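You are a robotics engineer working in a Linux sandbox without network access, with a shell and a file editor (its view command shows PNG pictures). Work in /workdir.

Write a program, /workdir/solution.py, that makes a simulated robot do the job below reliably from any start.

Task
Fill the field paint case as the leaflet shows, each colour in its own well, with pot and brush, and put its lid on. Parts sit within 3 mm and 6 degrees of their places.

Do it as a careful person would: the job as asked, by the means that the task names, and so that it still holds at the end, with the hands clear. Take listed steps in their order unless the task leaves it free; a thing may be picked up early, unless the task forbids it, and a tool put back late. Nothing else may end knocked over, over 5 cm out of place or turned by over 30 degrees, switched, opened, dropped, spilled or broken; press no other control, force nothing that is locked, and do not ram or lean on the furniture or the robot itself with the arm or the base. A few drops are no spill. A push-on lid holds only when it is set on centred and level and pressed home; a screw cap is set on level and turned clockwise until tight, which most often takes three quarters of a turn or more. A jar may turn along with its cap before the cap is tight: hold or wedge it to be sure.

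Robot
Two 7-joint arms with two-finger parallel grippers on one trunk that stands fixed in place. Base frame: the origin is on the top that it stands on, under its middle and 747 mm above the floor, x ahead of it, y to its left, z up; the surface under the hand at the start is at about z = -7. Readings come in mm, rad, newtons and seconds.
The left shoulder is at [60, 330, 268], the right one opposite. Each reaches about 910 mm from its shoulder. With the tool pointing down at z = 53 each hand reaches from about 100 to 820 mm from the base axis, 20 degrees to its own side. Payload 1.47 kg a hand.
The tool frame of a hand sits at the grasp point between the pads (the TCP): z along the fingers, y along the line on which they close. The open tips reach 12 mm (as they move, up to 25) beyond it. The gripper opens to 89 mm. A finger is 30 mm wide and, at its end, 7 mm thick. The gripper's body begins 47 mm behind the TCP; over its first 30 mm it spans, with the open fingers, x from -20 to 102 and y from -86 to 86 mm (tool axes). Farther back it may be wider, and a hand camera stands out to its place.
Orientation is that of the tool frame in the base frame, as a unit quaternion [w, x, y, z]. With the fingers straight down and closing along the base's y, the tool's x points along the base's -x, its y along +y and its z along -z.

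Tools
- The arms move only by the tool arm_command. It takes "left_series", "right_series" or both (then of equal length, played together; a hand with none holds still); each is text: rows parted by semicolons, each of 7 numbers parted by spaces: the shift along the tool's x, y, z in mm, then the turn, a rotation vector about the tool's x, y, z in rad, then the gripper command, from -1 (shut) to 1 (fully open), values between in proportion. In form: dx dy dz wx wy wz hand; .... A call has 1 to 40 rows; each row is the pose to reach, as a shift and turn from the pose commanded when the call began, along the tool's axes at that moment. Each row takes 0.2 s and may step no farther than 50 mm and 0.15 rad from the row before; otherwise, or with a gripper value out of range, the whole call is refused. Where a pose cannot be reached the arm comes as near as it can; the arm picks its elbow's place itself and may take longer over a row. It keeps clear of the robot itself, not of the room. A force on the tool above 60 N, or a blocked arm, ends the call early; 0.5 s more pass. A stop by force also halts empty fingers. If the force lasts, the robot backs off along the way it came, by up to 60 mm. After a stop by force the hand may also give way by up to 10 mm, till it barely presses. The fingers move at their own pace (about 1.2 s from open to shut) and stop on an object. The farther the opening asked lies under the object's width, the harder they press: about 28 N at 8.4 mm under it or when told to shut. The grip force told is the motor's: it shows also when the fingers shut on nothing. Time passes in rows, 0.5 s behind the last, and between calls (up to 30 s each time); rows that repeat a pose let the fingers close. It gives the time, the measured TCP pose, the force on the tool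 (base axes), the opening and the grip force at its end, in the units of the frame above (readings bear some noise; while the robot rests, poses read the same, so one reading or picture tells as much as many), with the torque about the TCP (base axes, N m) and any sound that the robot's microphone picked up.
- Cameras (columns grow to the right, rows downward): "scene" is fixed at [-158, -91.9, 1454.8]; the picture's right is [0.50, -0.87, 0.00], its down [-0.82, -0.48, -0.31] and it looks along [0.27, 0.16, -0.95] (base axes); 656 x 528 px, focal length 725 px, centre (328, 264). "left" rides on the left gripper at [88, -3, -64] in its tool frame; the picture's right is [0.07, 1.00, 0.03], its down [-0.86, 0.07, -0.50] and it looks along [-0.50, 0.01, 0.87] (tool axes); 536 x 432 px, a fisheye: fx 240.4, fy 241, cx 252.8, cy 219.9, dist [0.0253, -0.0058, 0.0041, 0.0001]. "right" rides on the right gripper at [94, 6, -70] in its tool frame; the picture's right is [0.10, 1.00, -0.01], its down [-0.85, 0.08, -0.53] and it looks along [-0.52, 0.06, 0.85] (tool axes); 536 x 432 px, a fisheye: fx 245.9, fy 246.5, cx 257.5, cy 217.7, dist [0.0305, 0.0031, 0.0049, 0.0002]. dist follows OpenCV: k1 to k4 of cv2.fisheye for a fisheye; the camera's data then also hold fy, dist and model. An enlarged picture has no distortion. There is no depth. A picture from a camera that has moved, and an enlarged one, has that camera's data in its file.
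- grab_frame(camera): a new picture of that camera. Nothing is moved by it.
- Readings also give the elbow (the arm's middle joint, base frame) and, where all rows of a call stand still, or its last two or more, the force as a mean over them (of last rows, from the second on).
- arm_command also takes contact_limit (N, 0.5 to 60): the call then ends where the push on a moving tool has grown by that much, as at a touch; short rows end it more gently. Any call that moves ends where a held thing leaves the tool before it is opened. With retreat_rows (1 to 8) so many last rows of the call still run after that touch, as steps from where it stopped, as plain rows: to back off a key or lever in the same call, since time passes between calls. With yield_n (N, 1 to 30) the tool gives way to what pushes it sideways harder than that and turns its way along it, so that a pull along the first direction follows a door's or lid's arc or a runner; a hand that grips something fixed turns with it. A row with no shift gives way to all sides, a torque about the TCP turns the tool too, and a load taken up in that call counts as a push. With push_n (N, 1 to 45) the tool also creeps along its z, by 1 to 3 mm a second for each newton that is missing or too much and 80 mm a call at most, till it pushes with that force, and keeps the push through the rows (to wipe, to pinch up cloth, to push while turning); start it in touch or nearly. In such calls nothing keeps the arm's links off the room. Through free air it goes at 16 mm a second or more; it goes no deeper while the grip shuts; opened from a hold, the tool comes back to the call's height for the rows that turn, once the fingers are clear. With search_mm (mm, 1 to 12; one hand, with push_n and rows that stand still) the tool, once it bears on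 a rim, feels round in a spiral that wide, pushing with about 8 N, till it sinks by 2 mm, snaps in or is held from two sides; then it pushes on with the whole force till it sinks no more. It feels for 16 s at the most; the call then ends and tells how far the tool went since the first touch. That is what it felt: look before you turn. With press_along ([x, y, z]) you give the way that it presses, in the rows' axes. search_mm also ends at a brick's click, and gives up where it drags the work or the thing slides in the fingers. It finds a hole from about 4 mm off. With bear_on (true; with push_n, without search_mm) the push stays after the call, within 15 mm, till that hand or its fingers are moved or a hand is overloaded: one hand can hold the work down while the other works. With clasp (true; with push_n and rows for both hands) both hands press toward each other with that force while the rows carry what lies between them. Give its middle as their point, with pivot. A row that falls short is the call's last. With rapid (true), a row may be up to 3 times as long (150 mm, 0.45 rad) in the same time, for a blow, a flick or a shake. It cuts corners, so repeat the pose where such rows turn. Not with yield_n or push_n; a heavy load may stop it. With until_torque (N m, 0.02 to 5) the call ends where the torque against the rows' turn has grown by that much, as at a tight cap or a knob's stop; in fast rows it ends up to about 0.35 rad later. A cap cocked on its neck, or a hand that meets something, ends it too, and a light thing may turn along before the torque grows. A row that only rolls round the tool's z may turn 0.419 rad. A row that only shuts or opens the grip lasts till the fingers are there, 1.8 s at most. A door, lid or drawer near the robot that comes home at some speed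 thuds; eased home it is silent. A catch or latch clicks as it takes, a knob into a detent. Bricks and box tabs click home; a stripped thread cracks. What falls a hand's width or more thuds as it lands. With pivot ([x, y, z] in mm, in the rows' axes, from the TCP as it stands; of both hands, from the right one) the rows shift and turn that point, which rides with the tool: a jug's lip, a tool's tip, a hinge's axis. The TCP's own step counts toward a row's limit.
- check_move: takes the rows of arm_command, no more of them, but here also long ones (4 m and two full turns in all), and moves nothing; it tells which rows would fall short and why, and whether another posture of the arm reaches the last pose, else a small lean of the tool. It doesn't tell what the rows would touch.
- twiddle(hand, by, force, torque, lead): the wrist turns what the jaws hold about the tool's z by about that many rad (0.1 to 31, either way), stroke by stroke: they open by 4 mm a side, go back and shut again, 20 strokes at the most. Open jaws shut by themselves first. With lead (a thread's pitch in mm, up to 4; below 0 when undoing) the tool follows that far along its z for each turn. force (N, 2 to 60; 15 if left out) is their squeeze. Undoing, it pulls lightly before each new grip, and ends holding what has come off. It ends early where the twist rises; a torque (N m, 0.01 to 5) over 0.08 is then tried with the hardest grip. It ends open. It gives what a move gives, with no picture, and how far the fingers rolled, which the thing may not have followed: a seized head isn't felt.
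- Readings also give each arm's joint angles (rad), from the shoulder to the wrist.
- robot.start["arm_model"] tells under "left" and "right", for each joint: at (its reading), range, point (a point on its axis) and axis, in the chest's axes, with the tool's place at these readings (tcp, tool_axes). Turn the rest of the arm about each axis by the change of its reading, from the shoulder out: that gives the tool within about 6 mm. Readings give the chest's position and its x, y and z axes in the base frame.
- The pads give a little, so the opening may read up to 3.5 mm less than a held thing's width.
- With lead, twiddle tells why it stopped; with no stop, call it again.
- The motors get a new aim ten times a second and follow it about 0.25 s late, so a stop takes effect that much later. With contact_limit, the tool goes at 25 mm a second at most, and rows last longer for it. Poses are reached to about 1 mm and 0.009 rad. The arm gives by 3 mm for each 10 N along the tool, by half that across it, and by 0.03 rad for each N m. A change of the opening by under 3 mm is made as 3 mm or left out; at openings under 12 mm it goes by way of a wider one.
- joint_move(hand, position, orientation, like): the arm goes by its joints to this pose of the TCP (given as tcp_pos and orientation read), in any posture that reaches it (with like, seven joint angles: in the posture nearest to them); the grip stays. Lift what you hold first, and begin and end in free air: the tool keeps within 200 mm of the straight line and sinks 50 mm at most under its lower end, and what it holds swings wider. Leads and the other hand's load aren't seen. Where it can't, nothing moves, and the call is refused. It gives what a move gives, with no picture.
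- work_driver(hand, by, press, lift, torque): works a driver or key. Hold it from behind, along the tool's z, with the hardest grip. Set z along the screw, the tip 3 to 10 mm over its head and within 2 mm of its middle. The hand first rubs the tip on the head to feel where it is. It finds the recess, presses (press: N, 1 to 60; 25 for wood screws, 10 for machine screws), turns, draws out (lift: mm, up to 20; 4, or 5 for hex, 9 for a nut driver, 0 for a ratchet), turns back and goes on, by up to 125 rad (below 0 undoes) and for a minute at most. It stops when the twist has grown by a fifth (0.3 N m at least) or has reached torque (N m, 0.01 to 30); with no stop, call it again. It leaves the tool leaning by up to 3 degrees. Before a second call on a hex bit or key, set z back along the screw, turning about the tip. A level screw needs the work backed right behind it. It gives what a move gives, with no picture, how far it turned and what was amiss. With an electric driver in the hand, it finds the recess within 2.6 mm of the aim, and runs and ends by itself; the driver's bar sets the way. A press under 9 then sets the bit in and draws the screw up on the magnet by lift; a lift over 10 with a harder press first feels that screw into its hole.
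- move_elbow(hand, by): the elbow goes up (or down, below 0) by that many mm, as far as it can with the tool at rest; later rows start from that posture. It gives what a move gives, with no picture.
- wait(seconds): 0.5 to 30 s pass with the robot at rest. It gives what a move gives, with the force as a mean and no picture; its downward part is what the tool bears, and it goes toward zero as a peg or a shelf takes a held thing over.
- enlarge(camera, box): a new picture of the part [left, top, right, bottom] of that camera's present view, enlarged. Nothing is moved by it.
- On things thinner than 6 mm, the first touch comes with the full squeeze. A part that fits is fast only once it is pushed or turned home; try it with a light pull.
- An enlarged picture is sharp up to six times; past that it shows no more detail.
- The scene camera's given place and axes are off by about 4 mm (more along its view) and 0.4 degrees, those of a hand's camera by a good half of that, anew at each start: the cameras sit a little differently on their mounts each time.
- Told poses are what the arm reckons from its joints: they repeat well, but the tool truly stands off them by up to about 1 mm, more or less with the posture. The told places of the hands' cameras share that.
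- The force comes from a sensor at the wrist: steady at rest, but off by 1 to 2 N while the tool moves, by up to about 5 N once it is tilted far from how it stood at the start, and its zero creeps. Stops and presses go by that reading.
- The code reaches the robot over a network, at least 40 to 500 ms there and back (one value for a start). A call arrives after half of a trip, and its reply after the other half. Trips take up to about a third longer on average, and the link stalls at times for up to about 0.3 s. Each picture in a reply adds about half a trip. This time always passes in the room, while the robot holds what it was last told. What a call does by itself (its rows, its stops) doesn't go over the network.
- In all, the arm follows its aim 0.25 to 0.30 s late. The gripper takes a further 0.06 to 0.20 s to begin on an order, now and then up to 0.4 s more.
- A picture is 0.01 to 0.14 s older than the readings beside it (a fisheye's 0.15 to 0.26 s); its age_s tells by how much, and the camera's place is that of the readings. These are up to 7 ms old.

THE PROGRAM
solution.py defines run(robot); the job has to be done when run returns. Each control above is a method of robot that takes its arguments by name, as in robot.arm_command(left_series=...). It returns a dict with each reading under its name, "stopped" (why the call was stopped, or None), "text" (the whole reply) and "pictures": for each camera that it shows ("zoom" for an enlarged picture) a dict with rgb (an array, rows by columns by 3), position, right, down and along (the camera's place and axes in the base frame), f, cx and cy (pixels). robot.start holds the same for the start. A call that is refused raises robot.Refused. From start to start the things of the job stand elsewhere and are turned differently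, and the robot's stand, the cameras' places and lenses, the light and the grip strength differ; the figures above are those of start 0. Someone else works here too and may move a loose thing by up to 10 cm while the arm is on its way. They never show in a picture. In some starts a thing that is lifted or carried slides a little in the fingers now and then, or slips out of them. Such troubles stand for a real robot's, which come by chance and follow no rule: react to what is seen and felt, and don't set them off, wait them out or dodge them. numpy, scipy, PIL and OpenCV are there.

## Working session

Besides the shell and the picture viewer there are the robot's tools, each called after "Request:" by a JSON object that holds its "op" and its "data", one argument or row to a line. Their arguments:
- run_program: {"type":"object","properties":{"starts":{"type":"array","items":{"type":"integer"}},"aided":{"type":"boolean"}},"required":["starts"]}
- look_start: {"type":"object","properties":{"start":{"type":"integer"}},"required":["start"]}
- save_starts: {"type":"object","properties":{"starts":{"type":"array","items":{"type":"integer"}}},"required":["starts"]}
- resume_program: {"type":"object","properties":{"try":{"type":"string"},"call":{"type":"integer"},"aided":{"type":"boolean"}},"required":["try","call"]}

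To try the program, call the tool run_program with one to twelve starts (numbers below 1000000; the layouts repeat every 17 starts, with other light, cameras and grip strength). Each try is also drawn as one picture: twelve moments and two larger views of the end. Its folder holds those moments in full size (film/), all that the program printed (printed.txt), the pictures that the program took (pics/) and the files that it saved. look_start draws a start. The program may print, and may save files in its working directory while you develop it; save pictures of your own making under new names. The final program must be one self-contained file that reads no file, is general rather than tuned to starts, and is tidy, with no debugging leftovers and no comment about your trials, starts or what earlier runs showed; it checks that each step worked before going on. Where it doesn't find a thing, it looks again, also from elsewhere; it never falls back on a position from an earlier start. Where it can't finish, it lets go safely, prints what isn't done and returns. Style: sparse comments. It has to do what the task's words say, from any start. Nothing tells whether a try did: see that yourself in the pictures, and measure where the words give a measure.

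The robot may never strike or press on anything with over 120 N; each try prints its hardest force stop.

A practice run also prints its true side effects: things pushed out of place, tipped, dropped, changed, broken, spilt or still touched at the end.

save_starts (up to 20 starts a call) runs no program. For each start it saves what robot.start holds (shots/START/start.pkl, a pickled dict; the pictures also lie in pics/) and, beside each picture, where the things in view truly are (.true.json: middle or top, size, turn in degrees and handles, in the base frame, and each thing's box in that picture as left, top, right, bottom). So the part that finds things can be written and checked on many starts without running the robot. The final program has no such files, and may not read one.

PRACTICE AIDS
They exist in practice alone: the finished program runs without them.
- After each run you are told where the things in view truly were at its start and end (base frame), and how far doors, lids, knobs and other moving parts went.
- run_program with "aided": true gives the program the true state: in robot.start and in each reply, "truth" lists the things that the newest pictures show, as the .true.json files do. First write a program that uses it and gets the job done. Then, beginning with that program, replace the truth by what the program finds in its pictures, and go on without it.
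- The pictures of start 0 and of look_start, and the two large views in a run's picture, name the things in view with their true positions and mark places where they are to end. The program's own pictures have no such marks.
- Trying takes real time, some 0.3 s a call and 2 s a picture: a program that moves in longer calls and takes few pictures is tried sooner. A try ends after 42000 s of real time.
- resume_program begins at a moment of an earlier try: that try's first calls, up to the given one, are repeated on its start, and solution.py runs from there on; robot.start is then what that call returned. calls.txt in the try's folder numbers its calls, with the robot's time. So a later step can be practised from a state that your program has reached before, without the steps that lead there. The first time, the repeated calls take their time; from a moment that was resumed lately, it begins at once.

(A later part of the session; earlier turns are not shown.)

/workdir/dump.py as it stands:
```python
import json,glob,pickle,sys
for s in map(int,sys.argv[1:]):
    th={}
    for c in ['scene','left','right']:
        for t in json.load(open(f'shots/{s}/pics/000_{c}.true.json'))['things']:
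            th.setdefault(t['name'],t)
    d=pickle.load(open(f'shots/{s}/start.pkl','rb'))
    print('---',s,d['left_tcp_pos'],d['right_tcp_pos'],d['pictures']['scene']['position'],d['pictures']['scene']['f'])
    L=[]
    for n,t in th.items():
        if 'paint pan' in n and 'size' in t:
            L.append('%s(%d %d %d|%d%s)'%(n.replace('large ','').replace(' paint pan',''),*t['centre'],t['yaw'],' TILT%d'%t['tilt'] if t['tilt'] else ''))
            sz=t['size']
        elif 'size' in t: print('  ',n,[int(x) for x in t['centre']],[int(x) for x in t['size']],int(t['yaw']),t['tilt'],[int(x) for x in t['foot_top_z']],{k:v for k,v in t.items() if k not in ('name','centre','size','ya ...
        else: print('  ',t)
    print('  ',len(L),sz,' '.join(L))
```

View /tmp/m1.png

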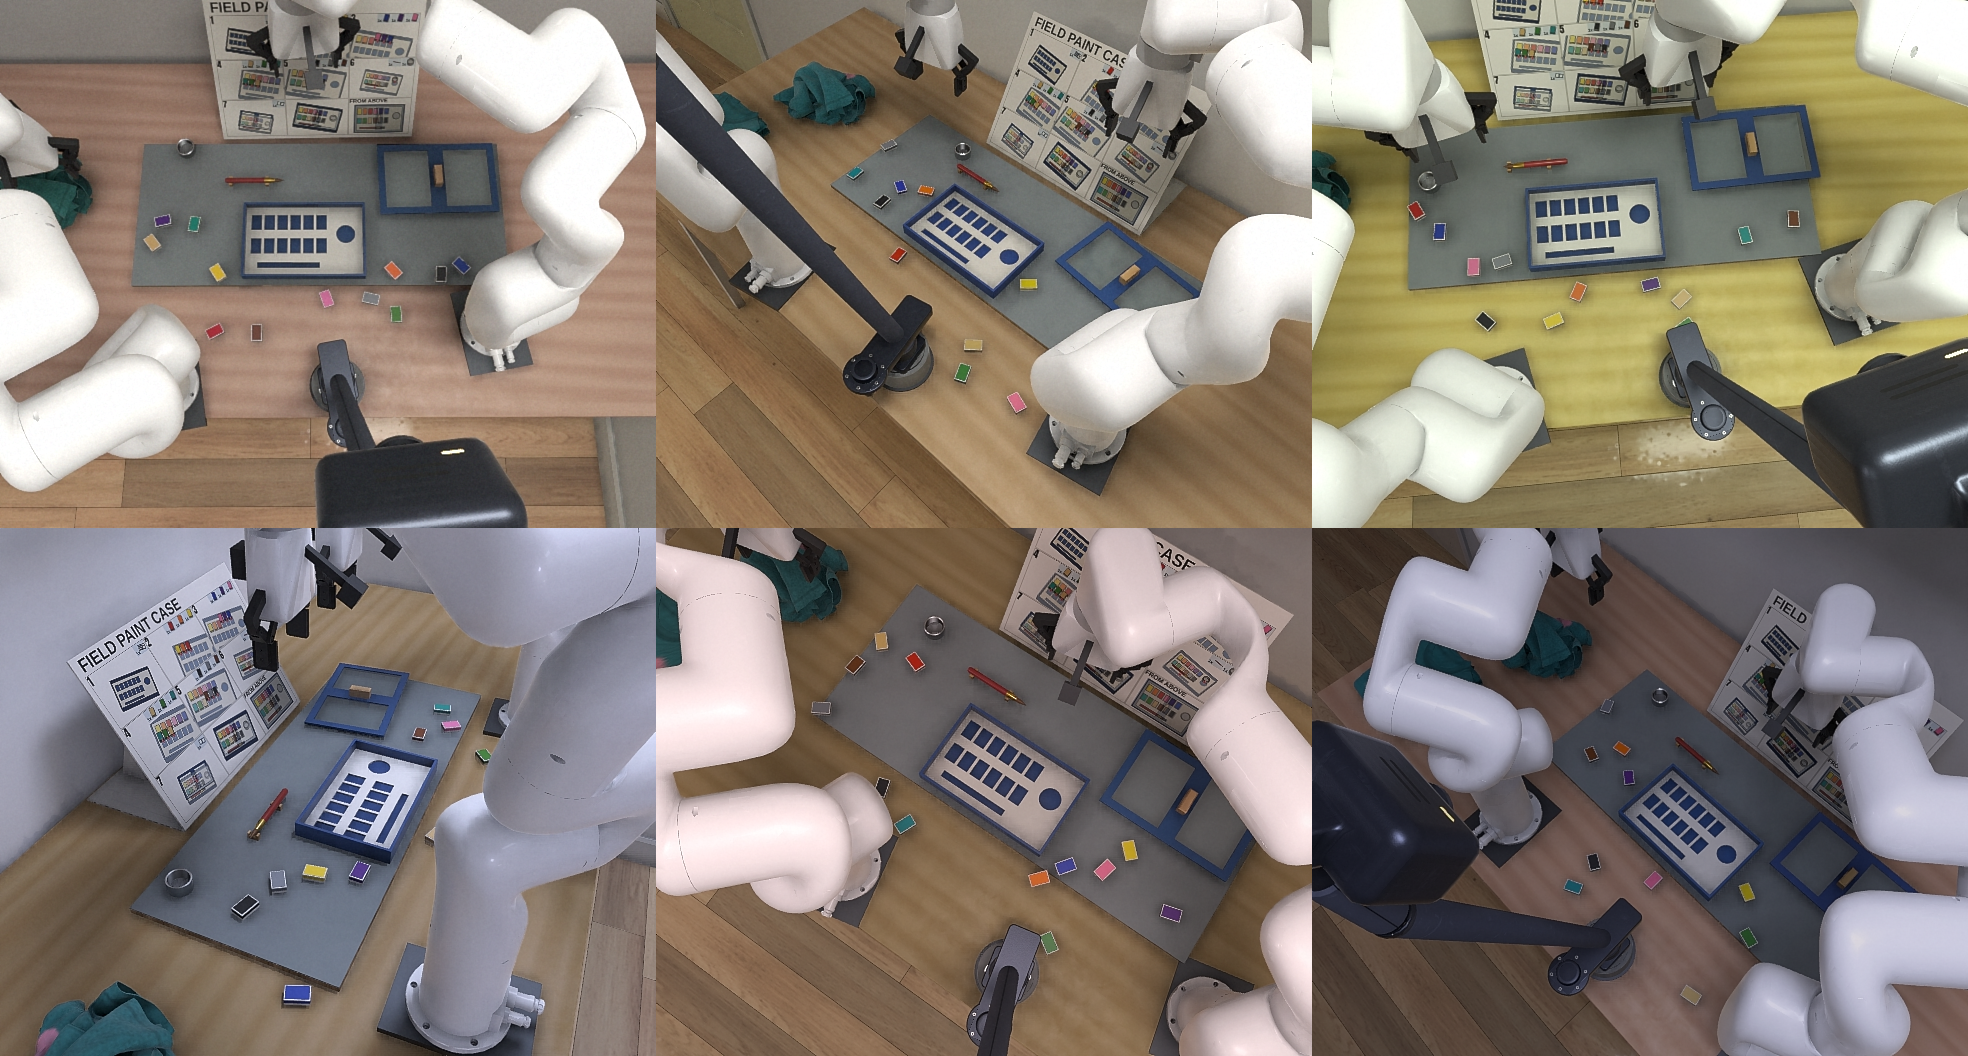

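View /tmp/m2.png

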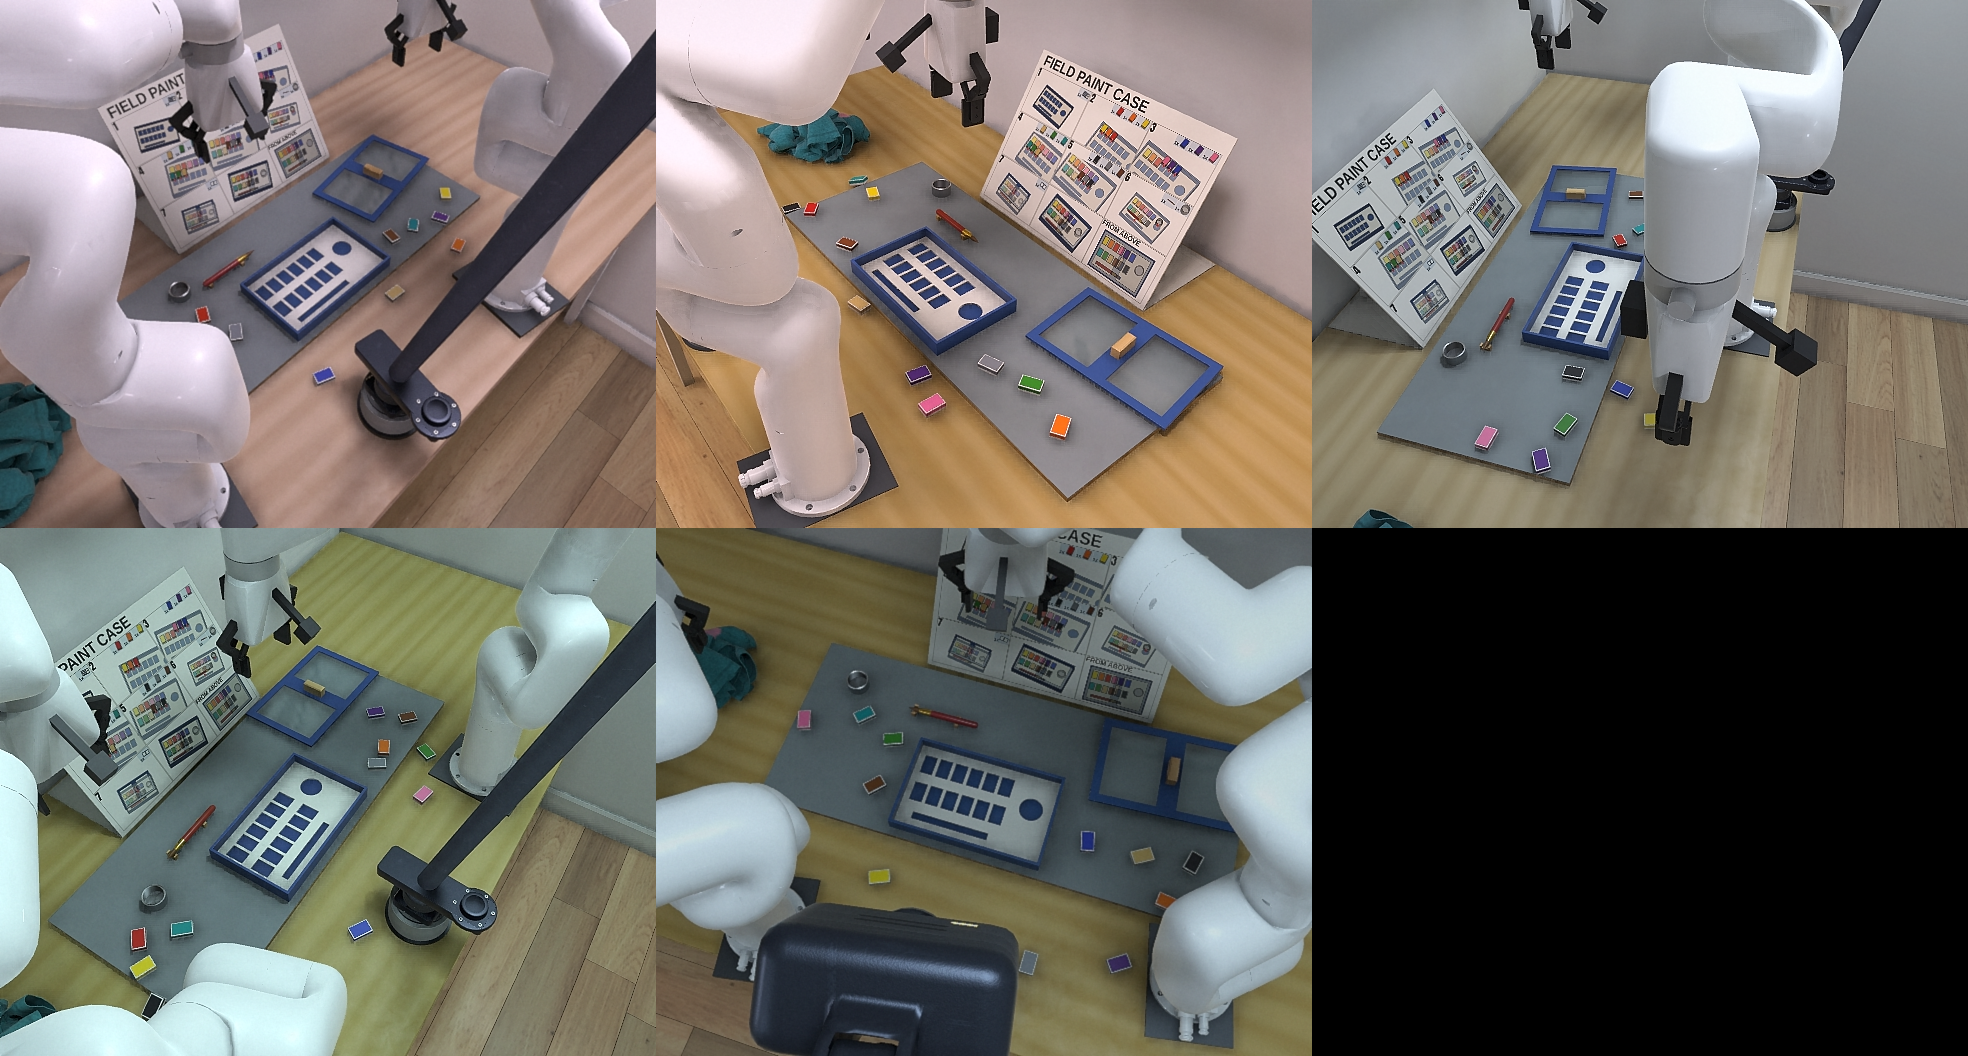

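```bash
cd /workdir; cat > solution.py <<'E'
import numpy as np, cv2, pickle
def run(robot):
    out={}
    def z(name,cam,box):
        r=robot.enlarge(camera=cam,box=box)
        p=r['pictures']['zoom']
        print(name,r['text'],{a:(b if a!='rgb' else b.shape) for a,b in p.items()}, list(r.keys()), list(r['pictures']))
        if 'truth' in r: print(r['truth'])
        out[name]=p
    z('leaf','scene',[320,40,590,310])
    z('above','scene',[410,200,530,310])
    z('case','scene',[190,215,370,360])
    z('lid','scene',[365,280,575,440])
    z('brush','scene',[250,165,360,255])
    pickle.dump(out,open('z.pkl','wb'))
E
```

```text
(no output)
```

Request:
{"op": "run_program", "data": {
  "starts": [13],
  "aided": true
}}

```text
start 13: the program ran to its end; ended at 3 s after 5 calls; force stops 0; side effects: none; picture: runs/002_start13/film.png
truly, at the start (base frame, mm): large yellow paint pan middle [340.0, 212.0, 15.0], turned -11.0 degrees; large orange paint pan middle [361.0, -422.0, 15.0], turned -48.0 degrees; large red paint pan middle [218.0, 215.0, 15.0], turned -30.0 degrees; large pink paint pan middle [229.0, -302.0, 5.0], turned -82.0 degrees; large purple paint pan middle [234.0, -244.0, 5.0], turned -90.0 degrees; large blue paint pan middle [124.0, -6.0, 5.0], turned 102.0 degrees; large teal paint pan middle [334.0, 278.0, 10.0], turned -136.0 degrees; large green paint pan middle [364.0, -342.0, 15.0], turned -138.0 degrees; large beige paint pan middle [210.0, -63.0, 5.0], turned -159.0 degrees; large brown paint pan middle [242.0, 83.0, 15.0], turned -144.0 degrees; large grey paint pan middle [331.0, -283.0, 15.0], turned 31.0 degrees; large black paint pan middle [188.0, 249.0, 5.0], turned -89.0 degrees; steel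 water pot middle [464.0, 165.0, 19.0], turned -179.0 degrees; red travel brush middle [436.0, 37.0, 21.0], turned -79.0 degrees; paint case lid middle [517.0, -349.0, 24.0], turned 108.0 degrees; field paint case middle [326.0, -90.0, 23.0], turned -79.0 degrees
truly, at the end (base frame, mm): large yellow paint pan middle [340.0, 212.0, 15.0], turned -11.0 degrees; large orange paint pan middle [361.0, -422.0, 15.0], turned -48.0 degrees; large red paint pan middle [218.0, 215.0, 15.0], turned -30.0 degrees; large pink paint pan middle [229.0, -302.0, 5.0], turned -82.0 degrees; large purple paint pan middle [234.0, -244.0, 5.0], turned -90.0 degrees; large blue paint pan middle [124.0, -6.0, 5.0], turned 102.0 degrees; large teal paint pan middle [334.0, 278.0, 10.0], turned -136.0 degrees; large green paint pan middle [364.0, -342.0, 15.0], turned -138.0 degrees; large beige paint pan middle [210.0, -63.0, 5.0], turned -159.0 degrees; large brown paint pan middle [242.0, 83.0, 15.0], turned -144.0 degrees; large grey paint pan middle [331.0, -283.0, 15.0], turned 31.0 degrees; large black paint pan middle [188.0, 249.0, 5.0], turned -89.0 degrees; steel water pot middle [464.0, 165.0, 19.0], turned -179.0 degrees; red travel brush middle [436.0, 37.0, 21.0], turned -79.0 degrees; paint case lid middle [517.0, -349.0, 24.0], turned 108.0 degrees; field paint case middle [326.0, -90.0, 23.0], turned -79.0 degrees
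 462.9, 'cy': 580.8, 'age_s': 0.046, 'rgb': (528, 656, 3)} ['stopped', 'text', '5.87 times; it has an f, cx and cy of its own', 'truth', 'pictures'] ['zoom']
[{'name': 'large yellow paint pan', 'centre': [340.0, 212.0, 15.0], 'size': [21.0, 32.0, 12.0], 'yaw': -11.0, 'tilt': 0, 'foot_top_z': [9.0, 21.0]}, {'name': 'large orange paint pan', 'centre': [361.0, -422.0, 15.0], 'size': [21.0, 32.0, 12.0], 'yaw': -48.0, 'tilt': 0, 'foot_top_z': [9.0, 21.0]}, {'name': 'large red paint pan', 'centre': [218.0, 215.0, 15.0], 'size': [21.0, 32.0, 12.0], 'yaw': -30.0, 'tilt': 0, 'foot_top_z': [9.0, 21.0]}, {'name': 'large pink paint pan', 'centre': [229.0, -302.0, 5.0], 'size': [21.0, 32.0, 12.0], 'yaw': -82.0, 'tilt': 0, 'foot_top_z': [-1.0, 11.0]}, {'name': 'large purple paint pan', 'centre': [234.0, -244.0, 5.0], 'size': [21.0, 32.0, 12.0], 'yaw': -90.0, 'tilt': 0, 'foot_top_z': [-1.0, 11.0]}, {'name': 'large blue paint pan', 'centre': [124.0, -6.0, 5.0], 'size': [21.0, 32.0, 12.0], 'yaw': 102.0, 'tilt': 0, 'foot_top_z': [-1.0, 11.0]}, {'name': 'large teal paint pan', 'centre': [334.0, 278.0, 10.0], 'size': [21.0, 32.0, 12.0], 'yaw': -136.0, 'tilt': 20, 'foot_top_z': [-2.0, 22.0]}, {'name': 'large green paint pan', 'centre': [364.0, -342.0, 15.0], 'size': [21.0, 32.0, 12.0], 'yaw': -138.0, 'tilt': 0, 'foot_top_z': [9.0, 21.0]}, {'name': 'large beige paint pan', 'centre': [210.0, -63.0, 5.0], 'size': [21.0, 32.0, 12.0], 'yaw': -159.0, 'tilt': 0, 'foot_top_z': [-1.0, 11.0]}, {'name': 'large brown paint pan', 'centre': [242.0, 83.0, 15.0], 'size': [21.0, 32.0, 12.0], 'yaw': -144.0, 'tilt': 0, 'foot_top_z': [9.0, 21.0]}, {'name': 'large grey paint pan', 'centre': [331.0, -283.0, 15.0], 'size': [21.0, 32.0, 12.0], 'yaw': 31.0, 'tilt': 0, 'foot_top_z': [9.0, 21.0]}, {'name': 'large black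 paint pan', 'centre': [188.0, 249.0, 5.0], 'size': [21.0, 32.0, 12.0], 'yaw': -89.0, 'tilt': 0, 'foot_top_z': [-1.0, 11.0]}, {'name': 'steel water pot', 'centre': [464.0, 165.0, 19.0], 'size': [38.0, 38.0, 20.0], 'yaw': -179.0, 'tilt': 0, 'foot_top_z': [9.0, 29.0]}, {'name': 'red travel brush', 'centre': [436.0, 37.0, 21.0], 'size': [123.0, 11.0, 11.0], 'yaw': -79.0, 'tilt': 0, 'foot_top_z': [15.0, 26.0]}, {'name': 'paint case lid', 'centre': [517.0, -349.0, 24.0], 'size': [246.0, 155.0, 29.0], 'yaw': 108.0, 'tilt': 0, 'foot_top_z': [9.0, 39.0]}, {'name': 'field paint case', 'centre': [326.0, -90.0, 23.0], 'size': [246.0, 155.0, 26.0], 'yaw': -79.0, 'tilt': 0, 'foot_top_z': [9.0, 36.0]}]
```

```bash
cd /workdir; ls -R runs/002_start13 | head -50; cat runs/002_start13/calls.txt; grep -v "^\[" runs/002_start13/printed.txt | head -12 | cut -c1-600
python3 -c "
import cv2,numpy as np,pickle
o=pickle.load(open('runs/002_start13/z.pkl','rb'))
def g(n):
    i=o[n]['rgb'][:,:,::-1]; c=np.zeros((656,656,3),np.uint8); c[:i.shape[0],:i.shape[1]]=i; return c
cv2.imwrite('/tmp/a.png',np.vstack([np.hstack([g('leaf'),g('above')]),np.hstack([g('case'),g('brush')])[:540]]))
"
```

```text
runs/002_start13:
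calls.txt
film
film.png
pics
printed.txt
solution.py
z.pkl

runs/002_start13/film:
00_0s.png
01_0s.png
02_0s.png
03_0s.png
04_0s.png
05_0s.png
06_3s.png
07_3s.png
08_3s.png
09_3s.png
10_3s.png
11_3s.png

runs/002_start13/pics:
000_left.json
000_left.png
000_right.json
000_right.png
000_scene.json
000_scene.png
001_zoom.json
001_zoom.png
002_zoom.json
002_zoom.png
003_zoom.json
003_zoom.png
004_zoom.json
004_zoom.png
005_zoom.json
005_zoom.png
1 0.2 s enlarge
2 0.8 s enlarge
3 1.3 s enlarge
4 1.9 s enlarge
5 2.4 s enlarge
leaf 1.96 times; it has an f, cx and cy of its own {'position': array([  -1. , -869.4,  757.1]), 'right': array([ 0.884 , -0.4675,  0.    ]), 'down': array([-0.2955, -0.5588, -0.7749]), 'along': array([ 0.3622,  0.685 , -0.6321]), 'f': 1342.8, 'cx': 79.6, 'cy': 438.0, 'age_s': 0.04, 'rgb': (528, 656, 3)} ['stopped', 'text', '1.96 times; it has an f, cx and cy of its own', 'truth', 'pictures'] ['zoom']
above 4.80 times; it has an f, cx and cy of its own {'position': array([  -1. , -869.4,  757.1]), 'right': array([ 0.884 , -0.4675,  0.    ]), 'down': array([-0.2955, -0.5588, -0.7749]), 'along': array([ 0.3622,  0.685 , -0.6321]), 'f': 3295.9, 'cx': -353.6, 'cy': 307.2, 'age_s': 0.047, 'rgb': (528, 656, 3)} ['stopped', 'text', '4.80 times; it has an f, cx and cy of its own', 'truth', 'pictures'] ['zoom']
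case 3.64 times; it has an f, cx and cy of its own {'position': array([  -1. , -869.4,  757.1]), 'right': array([ 0.884 , -0.4675,  0.    ]), 'down': array([-0.2955, -0.5588, -0.7749]), 'along': array([ 0.3622,  0.685 , -0.6321]), 'f': 2500.3, 'cx': 502.8, 'cy': 178.4, 'age_s': 0.031, 'rgb': (528, 656, 3)} ['stopped', 'text', '3.64 times; it has an f, cx and cy of its own', 'truth', 'pictures'] ['zoom']
lid 3.12 times; it has an f, cx and cy of its own {'position': array([  -1. , -869.4,  757.1]), 'right': array([ 0.884 , -0.4675,  0.    ]), 'down': array([-0.2955, -0.5588, -0.7749]), 'along': array([ 0.3622,  0.685 , -0.6321]), 'f': 2144.9, 'cx': -115.6, 'cy': -35.9, 'age_s': 0.039, 'rgb': (528, 656, 3)} ['stopped', 'text', '3.12 times; it has an f, cx and cy of its own', 'truth', 'pictures'] ['zoom']
brush 5.87 times; it has an f, cx and cy of its own {'position': array([  -1. , -869.4,  757.1]), 'right': array([ 0.884 , -0.4675,  0.    ]), 'down': array([-0.2955, -0.5588, -0.7749]), 'along': array([ 0.3622,  0.685 , -0.6321]), 'f': 4028.3, 'cx': 462.9, 'cy': 580.8, 'age_s': 0.046, 'rgb': (528, 656, 3)} ['stopped', 'text', '5.87 times; it has an f, cx and cy of its own', 'truth', 'pictures'] ['zoom']
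```

View /tmp/a.png

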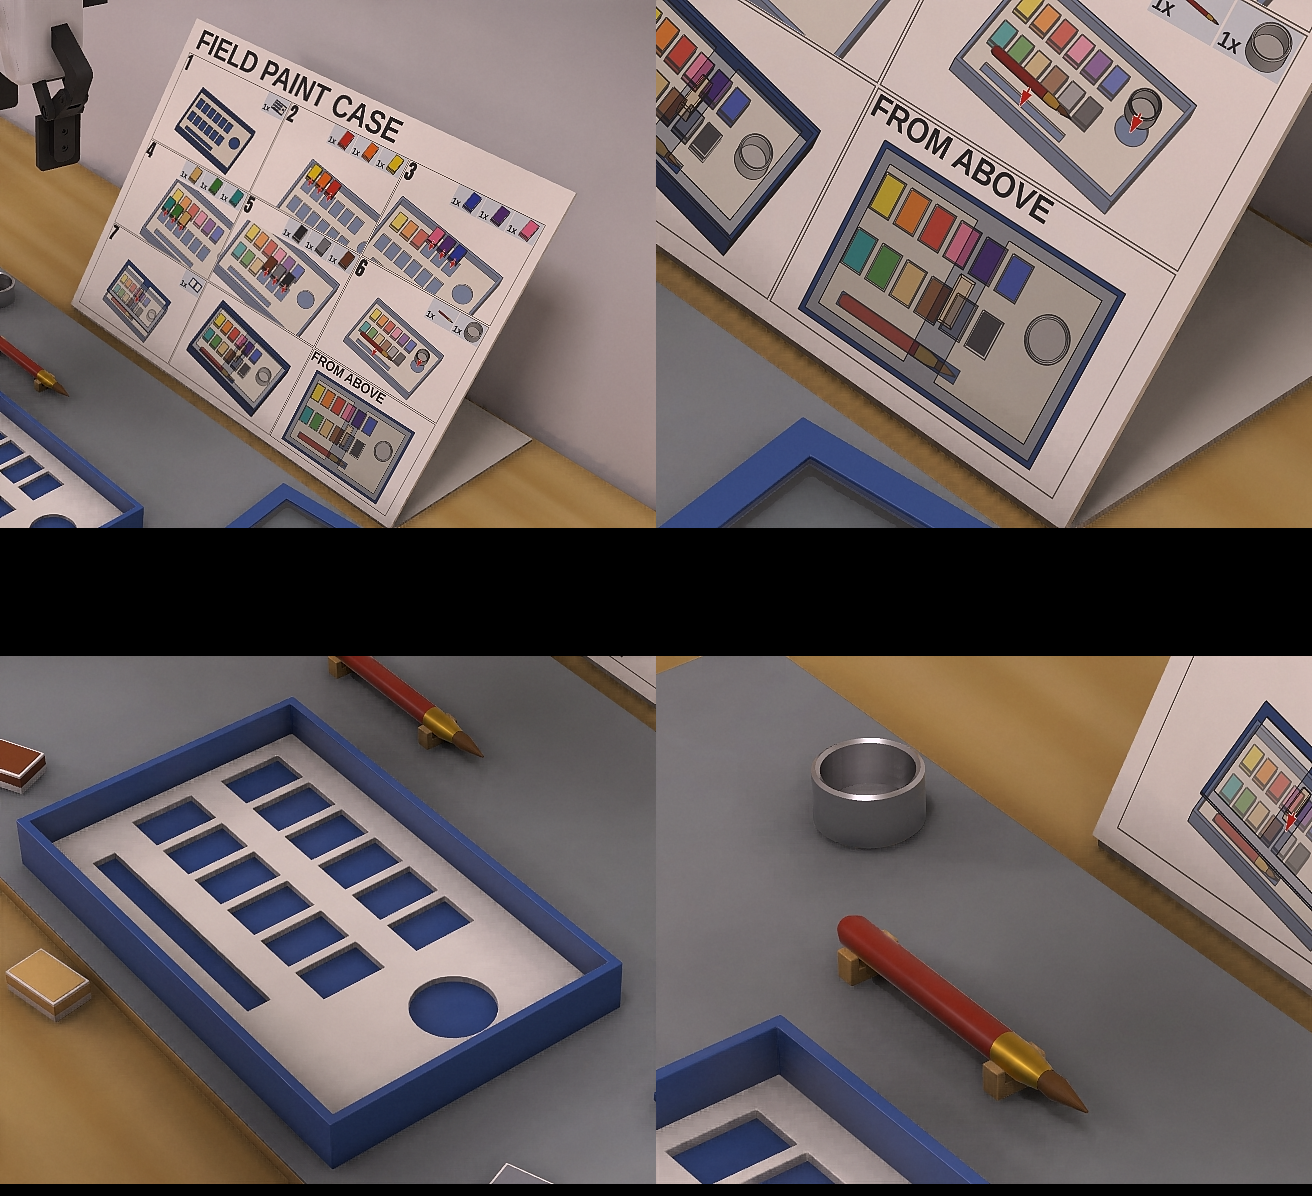

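Request:
{"op": "save_starts", "data": {
  "starts": [17,18,19,20,21,22,23,24,25,26,27,28,29,30,31,32,33,34,35,36]
}}

```text
shots/17: start.pkl, pics/000_scene.true.json, pics/000_right.true.json, pics/000_left.true.json
shots/18: start.pkl, pics/000_scene.true.json, pics/000_right.true.json, pics/000_left.true.json
shots/19: start.pkl, pics/000_scene.true.json, pics/000_right.true.json, pics/000_left.true.json
shots/20: start.pkl, pics/000_scene.true.json, pics/000_right.true.json, pics/000_left.true.json
shots/21: start.pkl, pics/000_scene.true.json, pics/000_right.true.json, pics/000_left.true.json
shots/22: start.pkl, pics/000_scene.true.json, pics/000_right.true.json, pics/000_left.true.json
shots/23: start.pkl, pics/000_scene.true.json, pics/000_right.true.json, pics/000_left.true.json
shots/24: start.pkl, pics/000_scene.true.json, pics/000_right.true.json, pics/000_left.true.json
shots/25: start.pkl, pics/000_scene.true.json, pics/000_right.true.json, pics/000_left.true.json
shots/26: start.pkl, pics/000_scene.true.json, pics/000_right.true.json, pics/000_left.true.json
shots/27: start.pkl, pics/000_scene.true.json, pics/000_right.true.json, pics/000_left.true.json
shots/28: start.pkl, pics/000_scene.true.json, pics/000_right.true.json, pics/000_left.true.json
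shots/29: start.pkl, pics/000_scene.true.json, pics/000_right.true.json, pics/000_left.true.json
shots/30: start.pkl, pics/000_scene.true.json, pics/000_right.true.json, pics/000_left.true.json
shots/31: start.pkl, pics/000_scene.true.json, pics/000_right.true.json, pics/000_left.true.json
shots/32: start.pkl, pics/000_scene.true.json, pics/000_right.true.json, pics/000_left.true.json
shots/33: start.pkl, pics/000_scene.true.json, pics/000_right.true.json, pics/000_left.true.json
shots/34: start.pkl, pics/000_scene.true.json, pics/000_right.true.json, pics/000_left.true.json
shots/35: start.pkl, pics/000_scene.true.json, pics/000_right.true.json, pics/000_left.true.json
shots/36: start.pkl, pics/000_scene.true.json, pics/000_right.true.json, pics/000_left.true.json
```

```bash
cd /workdir; python3 dump.py 17 34 18 35 19 24 | sed 's/, / /g'
```

```text
--- 17 [391.8 317.3 278.2] [457.4 -73.0 244.3] [-151.9  215.8 1076.8] 659.0
   steel water pot [447 307 14] [39 39 21] -21 0 [3 24] 
   red travel brush [420 151 15] [127 12 12] 89 1 [7 22] 
   paint case lid [432 -238 19] [254 160 30] 90 0 [3 34] 
   paint case leaflet [621 5 125] [420 193 265] -91 0 [-7 258] 
   12 [22.0 33.0 12.0] yellow(131 149 -1|134) orange(308 295 10|-134) red(309 205 10|67) pink(265 -250 10|-129) purple(219 -309 10|-14) blue(186 231 7|-86 TILT34) teal(293 -126 10|-165) green(85 -115 -1|13) beige(103 -185 -1|-125) brown(243 408 8|-47 TILT36) grey(166 -74 -1|161) black(359 411 6|133 TILT25)
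--- 34 [425.9 316.8 321.3] [461.9 -22.3 260.7] [  11.1    1.2 1141.1] 656.7
   steel water pot [447 307 14] [39 39 21] -21 0 [3 24] 
   red travel brush [420 151 15] [127 12 12] 89 1 [7 22] 
   paint case lid [432 -238 19] [254 160 30] 90 0 [3 34] 
   paint case leaflet [621 5 125] [420 193 265] -91 0 [-7 258] 
   12 [22.0 33.0 12.0] yellow(131 149 -1|134) orange(308 295 10|-134) red(309 205 10|67) pink(265 -250 10|-129) purple(219 -309 10|-14) blue(186 231 7|-86 TILT34) teal(293 -126 10|-165) green(85 -115 -1|13) beige(103 -185 -1|-125) brown(243 408 8|-47 TILT36) grey(170 -76 -1|156) black(359 411 6|133 TILT25)
--- 18 [68.5 730.3 282.7] [461.7 34.6 248.0] [  73.3 1129.3  698.7] 640.8
   steel water pot [459 550 17] [39 39 20] 59 0 [7 27] 
   red travel brush [441 396 14] [126 11 11] 102 1 [7 21] 
   paint case lid [404 31 22] [251 158 30] 92 0 [7 37] 
   paint case leaflet [622 248 129] [420 193 265] -94 0 [-4 261] 
   paint work board [351 267 7] [772 319 21] -94 0 [-4 17] 
   folded teal t-shirt [157 993 27] [215 244 21] -93 0 [17 37] 
   10 [21.0 33.0 12.0] yellow(308 665 7|87 TILT49) red(198 -51 13|-71) pink(286 15 13|97) purple(250 134 13|126) blue(362 630 13|10) teal(137 482 2|35) green(266 522 13|5) beige(331 493 13|39) brown(248 679 7|74 TILT90) black(249 -85 13|15)
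--- 35 [68.8 730.4 244.8] [385.4 71.3 339.5] [  35.2  252.4 1143.5] 653.6
   steel water pot [459 550 17] [39 39 20] 59 0 [7 27] 
   red travel brush [441 396 14] [126 11 11] 102 1 [7 21] 
   paint case lid [404 31 22] [251 158 30] 92 0 [7 37] 
   folded teal t-shirt [157 993 27] [215 244 21] -93 0 [17 37] 
   12 [21.0 33.0 12.0] yellow(306 667 7|85 TILT42) orange(97 122 2|-118) red(198 -51 13|-71) pink(286 15 13|97) purple(250 134 13|126) blue(362 630 13|10) teal(137 482 2|35) green(266 522 13|5) beige(331 493 13|39) brown(247 673 7|75 TILT46) grey(141 28 2|-73) black(249 -85 13|15)
--- 19 [374.6 115.5 309.0] [421.3 -190.0 298.8] [ 139.9 -866.2  748.1] 696.4
   steel water pot [451 125 14] [38 38 20] -134 0 [4 24] 
   red travel brush [417 19 15] [125 11 11] -86 0 [10 21] 
   paint case lid [432 -353 19] [250 158 30] 102 0 [4 34] 
   paint work board [359 -125 4] [769 317 21] -86 0 [-7 15] 
   12 [21.0 33.0 12.0] yellow(209 156 10|174) orange(253 -380 10|28) red(147 -2 -1|49) pink(282 -361 10|32) purple(137 -413 -1|120) blue(252 -437 10|-86) teal(168 57 -1|-141) green(172 -139 -1|-1) beige(122 -254 -1|-51) brown(250 67 10|173) grey(370 129 10|-135) black(275 264 6|-3 TILT27)
--- 24 [445.4 127.0 283.7] [449.6 -253.9 249.9] [167.2 846.1 685.3] 667.9
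   steel water pot [492 179 18] [37 37 20] 5 0 [8 27] 
   red travel brush [438 106 19] [122 11 11] -101 0 [13 24] 
   paint case lid [360 -276 22] [243 154 29] -109 0 [8 37] 
   paint case leaflet [614 -66 130] [420 193 265] -101 0 [-2 263] 
   field paint case [290 30 21] [243 154 26] -101 0 [8 34] 
   11 [21.0 32.0 12.0] yellow(250 -118 14|-150) orange(351 185 14|-164) red(186 141 3|89) pink(34 -211 3|149) purple(168 -264 14|-35) blue(333 239 14|141) teal(315 348 14|84) beige(89 -92 3|-151) brown(224 -277 14|-140) grey(425 338 14|-114) black(278 248 14|-95)
```

```bash
cd /workdir; mkdir -p dev; cat > dev/base.py <<'E'
import numpy as np, cv2, pickle, time
from scipy.spatial.transform import Rotation as Rot
np.set_printoptions(precision=2,suppress=True,linewidth=160)
def rz(a): return Rot.from_rotvec([0,0,a]).as_matrix()
def ry(a): return Rot.from_rotvec([0,a,0]).as_matrix()
def rx(a): return Rot.from_rotvec([a,0,0]).as_matrix()
DOWN=np.diag([-1.,1,-1])
def tool(yaw,pitch=0): return rz(np.radians(yaw))@DOWN@ry(np.radians(pitch))
class B:
    def __init__(s,robot):
        s.r=robot; s.st=dict(robot.start); s.g={'left':1.,'right':1.}; s.pics={}; s.truth={}
        s.up(robot.start)
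    def up(s,r):
        s.st.update({k:v for k,v in r.items() if k!='pictures'})
        for t in r.get('truth',[]) or []: s.truth[t['name']]=t
        return r
    def pose(s,h):
        q=s.st[h+'_orientation']
        return np.array(s.st[h+'_tcp_pos'],float),Rot.from_quat([*q[1:],q[0]]).as_matrix()
    def rows(s,h,p,R,g=None,step=40,ang=.14,hold=0):
        p0,R0=s.pose(h)
        if R is None: R=R0
        d=R0.T@(np.array(p,float)-p0); w=Rot.from_matrix(R0.T@R).as_rotvec()
        n=int(max(1,np.ceil(np.linalg.norm(d)/step),np.ceil(np.linalg.norm(w)/ang)))
        if g is not None: s.g[h]=g
        return ';'.join(' '.join('%.4f'%x for x in [*(d*min(i,n)/n),*(w*min(i,n)/n),s.g[h]]) for i in range(1,n+1+hold))
    def move(s,h,p,R=None,g=None,step=40,hold=0,**k):
        r=s.up(s.r.arm_command(**{h+'_series':s.rows(h,p,R,g,step,hold=hold)},**k))
        p1,R1=s.pose(h)
        print('move',h,np.array(p,float),'err',p1-p,'' if R is None else np.degrees(Rot.from_matrix(R1@R.T).as_rotvec()),r['stopped'],'t',r['t'],'F',r[h+'_force'],'gap',r[h+'_finger_gap'],r[h+'_grip_force'],'q',r[h+'_joint angles'],list(r.get('pictures',[])))
        return r
    def check(s,h,p,R):
        r=s.r.check_move(**{h+'_series':s.rows(h,p,R)}); print('check',{k:v for k,v in r.items() if k not in('truth',)}); return r
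    def grab(s,name,cam):
        r=s.up(s.r.grab_frame(camera=cam)); s.keep(name,r['pictures'][cam],cam); return s.pics[name]
    def zoom(s,name,cam,box):
        r=s.up(s.r.enlarge(camera=cam,box=[int(b) for b in box])); s.keep(name,r['pictures']['zoom'],cam)
        print('zoom',name,box,r['text'],{a:(b if a!='rgb' else b.shape) for a,b in r['pictures']['zoom'].items()}); return s.pics[name]
    def keep(s,name,p,cam):
        p=dict(p); p['cam']=cam
        if cam!='scene': p['tcp']=s.pose(cam)
        p['truth']=dict(s.truth)
        s.pics[name]=p
    def save(s): pickle.dump(s.pics,open('z.pkl','wb'))
E
cat dev/base.py > solution.py; cat >> solution.py <<'E'
def run(robot):
    b=B(robot)
    r=b.move('right',[330,-90,150],tool(11))
    print(r['text'])
    b.grab('case_f','right')
    print({a:c for a,c in b.pics['case_f'].items() if a not in ('rgb','truth')})
    b.zoom('case_z','right',[110,90,410,330])
    b.zoom('case_z1','right',[0,0,536,432])
    b.zoom('case_z2','right',[300,60,400,200])
    b.move('right',[330,-90,150],tool(11))
    b.move('right',[330.5,-90,150],tool(11))
    b.move('right',[331,-90.5,150],tool(11))
    b.move('right',[331,-90.5,150],tool(11),hold=4)
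    b.move('right',[364,-342,70],tool(42))
    b.grab('pan_f','right')
    b.zoom('pan_z','right',[190,210,330,322])
    b.zoom('grip','scene',[280,200,480,400])
    b.move('right',[517,-349,140],tool(18))
    b.zoom('lid_z','right',[110,90,410,330])
    b.zoom('lid_s','scene',[470,350,570,440])
    b.move('right',[450,-349,60],tool(18,-20),g=0)
    b.zoom('lid_z2','right',[110,120,410,360])
    b.move('right',[250,-150,200],tool(0),g=-1)
    b.check('right',[124,-6,25],tool(102))
    b.check('right',[124,-6,25],tool(-78))
    b.check('right',[85,-21,25],tool(0))
    b.check('right',[85,-21,25],tool(170))
    b.check('right',[85,-21,25],tool(-170))
    b.grab('closed','right')
    b.zoom('grip2','scene',[140,100,360,300])
    b.save()
E
```

```text
(no output)
```

Request:
{"op": "run_program", "data": {
  "starts": [13],
  "aided": true
}}

```text
start 13: the program ran to its end; ended at 24 s after 26 calls; force stops 0; side effects: none; picture: runs/004_start13/film.png
truly, at the start (base frame, mm): large yellow paint pan middle [340.0, 212.0, 15.0], turned -11.0 degrees; large orange paint pan middle [361.0, -422.0, 15.0], turned -48.0 degrees; large red paint pan middle [218.0, 215.0, 15.0], turned -30.0 degrees; large pink paint pan middle [229.0, -302.0, 5.0], turned -82.0 degrees; large purple paint pan middle [234.0, -244.0, 5.0], turned -90.0 degrees; large blue paint pan middle [124.0, -6.0, 5.0], turned 102.0 degrees; large teal paint pan middle [334.0, 278.0, 10.0], turned -136.0 degrees; large green paint pan middle [364.0, -342.0, 15.0], turned -138.0 degrees; large beige paint pan middle [210.0, -63.0, 5.0], turned -159.0 degrees; large brown paint pan middle [242.0, 83.0, 15.0], turned -144.0 degrees; large grey paint pan middle [331.0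, -283.0, 15.0], turned 31.0 degrees; large black paint pan middle [188.0, 249.0, 5.0], turned -89.0 degrees; steel water pot middle [464.0, 165.0, 19.0], turned -179.0 degrees; red travel brush middle [436.0, 37.0, 21.0], turned -79.0 degrees; paint case lid middle [517.0, -349.0, 24.0], turned 108.0 degrees; field paint case middle [326.0, -90.0, 23.0], turned -79.0 degrees
truly, at the end (base frame, mm): large yellow paint pan middle [340.0, 212.0, 15.0], turned -11.0 degrees; large orange paint pan middle [361.0, -422.0, 15.0], turned -48.0 degrees; large red paint pan middle [218.0, 215.0, 15.0], turned -30.0 degrees; large pink paint pan middle [229.0, -302.0, 5.0], turned -82.0 degrees; large purple paint pan middle [234.0, -244.0, 5.0], turned -90.0 degrees; large blue paint pan middle [124.0, -6.0, 5.0], turned 102.0 degrees; large teal paint pan middle [334.0, 278.0, 10.0], turned -136.0 degrees; large green paint pan middle [364.0, -342.0, 15.0], turned -138.0 degrees; large beige paint pan middle [210.0, -63.0, 5.0], turned -159.0 degrees; large brown paint pan middle [242.0, 83.0, 15.0], turned -144.0 degrees; large grey paint pan middle [331.0, -283.0, 15.0], turned 31.0 degrees; large black paint pan middle [188.0, 249.0, 5.0], turned -89.0 degrees; steel water pot middle [464.0, 165.0, 19.0], turned -179.0 degrees; red travel brush middle [436.0, 37.0, 21.0], turned -79.0 degrees; paint case lid middle [517.0, -349.0, 24.0], turned 108.0 degrees; field paint case middle [326.0, -90.0, 23.0], turned -79.0 degrees
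f its own {'position': array([  -1. , -869.4,  757.1]), 'right': array([ 0.88, -0.47,  0.  ]), 'down': array([-0.3 , -0.56, -0.77]), 'along': array([ 0.36,  0.69, -0.63]), 'f': 4028.3, 'cx': -798.4, 'cy': -504.5, 'age_s': 0.03, 'rgb': (528, 656, 3)}
move right [ 450. -349.   60.] err [ 0.3  0.9 -0.9] [ 0.16 -0.39  0.01] None t 17.7 F [-0.3, -0.4, -0.2] gap 44.4 0.1 q [1.312, -1.019, -1.63, 2.653, -1.553, 0.749, -2.576] []
zoom lid_z2 [110, 120, 410, 360] 1.33 times; it has an f, cx and cy of its own {'position': array([ 344.8, -377.9,   91. ]), 'right': array([-0.35,  0.94, -0.06]), 'down': array([0.57, 0.26, 0.78]), 'along': array([ 0.74,  0.24, -0.63]), 'f': 310.6, 'cx': 318.2, 'cy': 208.9, 'age_s': 0.203, 'rgb': (536, 536, 3)}
move right [ 250. -150.  200.] err [0.1 0.7 0. ] [-0.46 -0.11 -0.23] None t 20.9 F [0.3, -0.2, -0.2] gap 0.0 17.2 q [1.532, -0.923, -0.651, 2.705, -0.531, 1.295, -1.874] []
check {'stopped': None, 'text': 'every row is in reach', 'every row is in reach': '', 'pictures': {}}
check {'stopped': None, 'text': 'every row is in reach', 'every row is in reach': '', 'pictures': {}}
check {'stopped': None, 'text': "right hand would fall short: row 7 (row 7: the arm would meet the robot's body; short by 23.0 mm and 0.0 rad; no clear posture reaches the last pose from here; it does with the tool turned by [0.192, 0.192, 0.0] rad about the base axes)", 'right hand would fall short': "row 7 (row 7: the arm would meet the robot's body; short by 23.0 mm and 0.0 rad; no clear posture reaches the last pose from here; it does with the tool turned by [0.192, 0.192, 0.0] rad about the base axes)", 'pictures': {}}
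check {'stopped': None, 'text': 'right hand would fall short: row 17, 18, 19, 20, 21, 22 (row 17: joint 7 at its end (1 is at the shoulder); short by 4.0 mm and 0.052 rad; another posture of the arm reaches the last pose)', 'right hand would fall short': 'row 17, 18, 19, 20, 21, 22 (row 17: joint 7 at its end (1 is at the shoulder); short by 4.0 mm and 0.052 rad; another posture of the arm reaches the last pose)', 'pictures': {}}
check {'stopped': None, 'text': 'every row is in reach', 'every row is in reach': '', 'pictures': {}}
zoom grip2 [140, 100, 360, 300] 2.64 times; it has an f, cx and cy of its own {'position': array([  -1. , -869.4,  757.1]), 'right': array([ 0.88, -0.47,  0.  ]), 'down': array([-0.3 , -0.56, -0.77]), 'along': array([ 0.36,  0.69, -0.63]), 'f': 1812.7, 'cx': 533.9, 'cy': 433.0, 'age_s': 0.035, 'rgb': (528, 656, 3)}
```

```bash
cd /workdir; head -36 runs/004_start13/printed.txt | grep -v "^left_" | cut -c1-420
cat > dev/mont.py <<'E'
import cv2,numpy as np,pickle,sys
def mont(ims,cols,path='/tmp/a.png'):
    H=max(i.shape[0] for i in ims); W=max(i.shape[1] for i in ims)
    rows=(len(ims)+cols-1)//cols
    c=np.zeros((H*rows,W*cols,3),np.uint8)
    for k,i in enumerate(ims):
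        if i.ndim==2: i=np.dstack([i]*3)
        c[k//cols*H:k//cols*H+i.shape[0],k%cols*W:k%cols*W+i.shape[1]]=np.clip(i,0,255)[:,:,::-1]
    cv2.imwrite(path,c)
if __name__=='__main__':
    o=pickle.load(open(sys.argv[1]+'/z.pkl','rb'))
    mont([o[n]['rgb'] for n in (sys.argv[3:] or o)],int(sys.argv[2]))
E
python3 dev/mont.py runs/004_start13 3 case_f case_z case_z2 pan_z grip lid_z lid_s lid_z2 grip2
```

```text
move right [330. -90. 150.] err [0.1 0.3 0.2] [-0.15  0.33  0.02] None t 1.8 F [0.0, -0.2, -0.3] gap 88.8 0.1 q [0.768, -0.251, -0.04, 2.541, -0.012, 0.857, -2.597] []
t: 1.8
right_tcp_pos: [330.1, -89.7, 150.2]
right_orientation: [-0.003, -0.096, 0.995, -0.001]
right_force: [0.0, -0.2, -0.3]
right_wrist_torque: [0.02, 0.01, -0.01]
right_finger_gap: 88.8
right_grip_force: 0.1
right_joint angles: [0.768, -0.251, -0.04, 2.541, -0.012, 0.857, -2.597]
right_elbow: [46.1, -347.0, 565.0]
right joints allow a turn about the tool's z of: [6.283, -0.524]
chest position: [-0.1, -0.0, 268.2]
chest axes: [[1.0, 0.0, 0.0], [0.0, 1.0, 0.0], [0.0, 0.0, 1.0]]
{'position': array([ 239.2, -103.1,  218.8]), 'right': array([-0.25,  0.97, -0.04]), 'down': array([0.83, 0.24, 0.51]), 'along': array([ 0.5 ,  0.09, -0.86]), 'f': 232.7, 'cx': 281.3, 'cy': 212.5, 'fy': 233.4, 'dist': array([ 0.04, -0.  ,  0.01,  0.  ]), 'model': 'fisheye', 'age_s': 0.206, 'cam': 'right', 'tcp': (array([330.1, -89.7, 150.2]), array([[-0.98, -0.19, -0.01],
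       [-0.19,  0.98, -0.  ],
       [ 0.01, -0.  , -1.  ]]))}
zoom case_z [110, 90, 410, 330] 1.40 times; it has an f, cx and cy of its own {'position': array([ 239.4, -102.8,  218.8]), 'right': array([-0.25,  0.97, -0.04]), 'down': array([0.83, 0.24, 0.51]), 'along': array([ 0.5 ,  0.09, -0.86]), 'f': 326.1, 'cx': 317.7, 'cy': 273.4, 'age_s': 0.19, 'rgb': (536, 536, 3)}
zoom case_z1 [0, 0, 536, 432] 0.54 times; it has an f, cx and cy of its own {'position': array([ 239.4, -102.8,  218.8]), 'right': array([-0.25,  0.97, -0.04]), 'down': array([0.83, 0.24, 0.51]), 'along': array([ 0.5 ,  0.09, -0.86]), 'f': 125.0, 'cx': 267.8, 'cy': 267.8, 'age_s': 0.198, 'rgb': (536, 536, 3)}
zoom case_z2 [300, 60, 400, 200] 3.00 times; it has an f, cx and cy of its own {'position': array([ 239.4, -102.8,  218.9]), 'right': array([-0.25,  0.97, -0.04]), 'down': array([0.83, 0.24, 0.51]), 'along': array([ 0.5 ,  0.09, -0.86]), 'f': 697.2, 'cx': 16.1, 'cy': 573.2, 'age_s': 0.202, 'rgb': (536, 536, 3)}
move right [330. -90. 150.] err [-0.3  0.   0.1] [ 0.16 -0.45 -0.09] None t 5.1 F [0.1, 0.2, 0.0] gap 88.8 0.1 q [0.766, -0.262, -0.037, 2.555, -0.017, 0.841, -2.59] []
move right [330.5 -90.  150. ] err [ 0.2 -0.5 -0.1] [-0.03  0.34 -0.09] None t 6.2 F [-0.4, 0.3, 0.0] gap 88.8 0.1 q [0.766, -0.251, -0.042, 2.543, -0.01, 0.855, -2.599] []
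move right [331.  -90.5 150. ] err [-0.2  0.4  0.2] [ 0.16 -0.45 -0.09] None t 7.3 F [-0.3, 0.2, -0.3] gap 88.8 0.1 q [0.766, -0.26, -0.038, 2.553, -0.017, 0.841, -2.594] []
move right [331.  -90.5 150. ] err [ 0.   0.  -0.2] [-0.03  0.34  0.36] None t 9.2 F [-0.3, 0.3, -0.3] gap 88.8 0.0 q [0.766, -0.251, -0.044, 2.543, -0.012, 0.853, -2.609] []
move right [ 364. -342.   70.] err [ 0.   0.1 -0.4] [ 0.    0.   -0.06] None t 11.6 F [-0.3, -0.2, -0.2] gap 88.8 0.2 q [1.265, -1.068, -1.388, 2.716, -1.192, 1.189, -3.06] []
zoom pan_z [190, 210, 330, 322] 3.45 times; it has an f, cx and cy of its own {'position': array([ 292.7, -399.8,  138.6]), 'right': array([-0.71,  0.7 , -0.05]), 'down': array([0.59, 0.63, 0.51]), 'along': array([ 0.39,  0.34, -0.86]), 'f': 802.4, 'cx': 353.9, 'cy': 60.7, 'age_s': 0.191, 'rgb': (536, 536, 3)}
zoom grip [280, 200, 480, 400] 2.64 times; it has an f, cx and cy of its own {'position': array([  -1. , -869.4,  757.1]), 'right': array([ 0.88, -0.47,  0.  ]), 'down': array([-0.3 , -0.56, -0.77]), 'along': array([ 0.36,  0.69, -0.63]), 'f': 1812.7, 'cx': 190.7, 'cy': 169.0, 'age_s': 0.055, 'rgb': (528, 656, 3)}
move right [ 517. -349.  140.] err [ 0.1 -0.8  1.5] [-0.13  0.1   0.06] None t 15.1 F [0.2, 0.1, 0.0] gap 88.8 0.1 q [1.726, -0.913, -1.522, 2.143, -0.977, 1.271, -2.808] []
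zoom lid_z [110, 90, 410, 330] 1.40 times; it has an f, cx and cy of its own {'position': array([ 428.2, -373.5,  209.5]), 'right': array([-0.37,  0.93, -0.05]), 'down': array([0.79, 0.34, 0.51]), 'along': array([ 0.49,  0.15, -0.86]), 'f': 326.1, 'cx': 317.7, 'cy': 273.4, 'age_s': 0.209, 'rgb': (536, 536, 3)}
```

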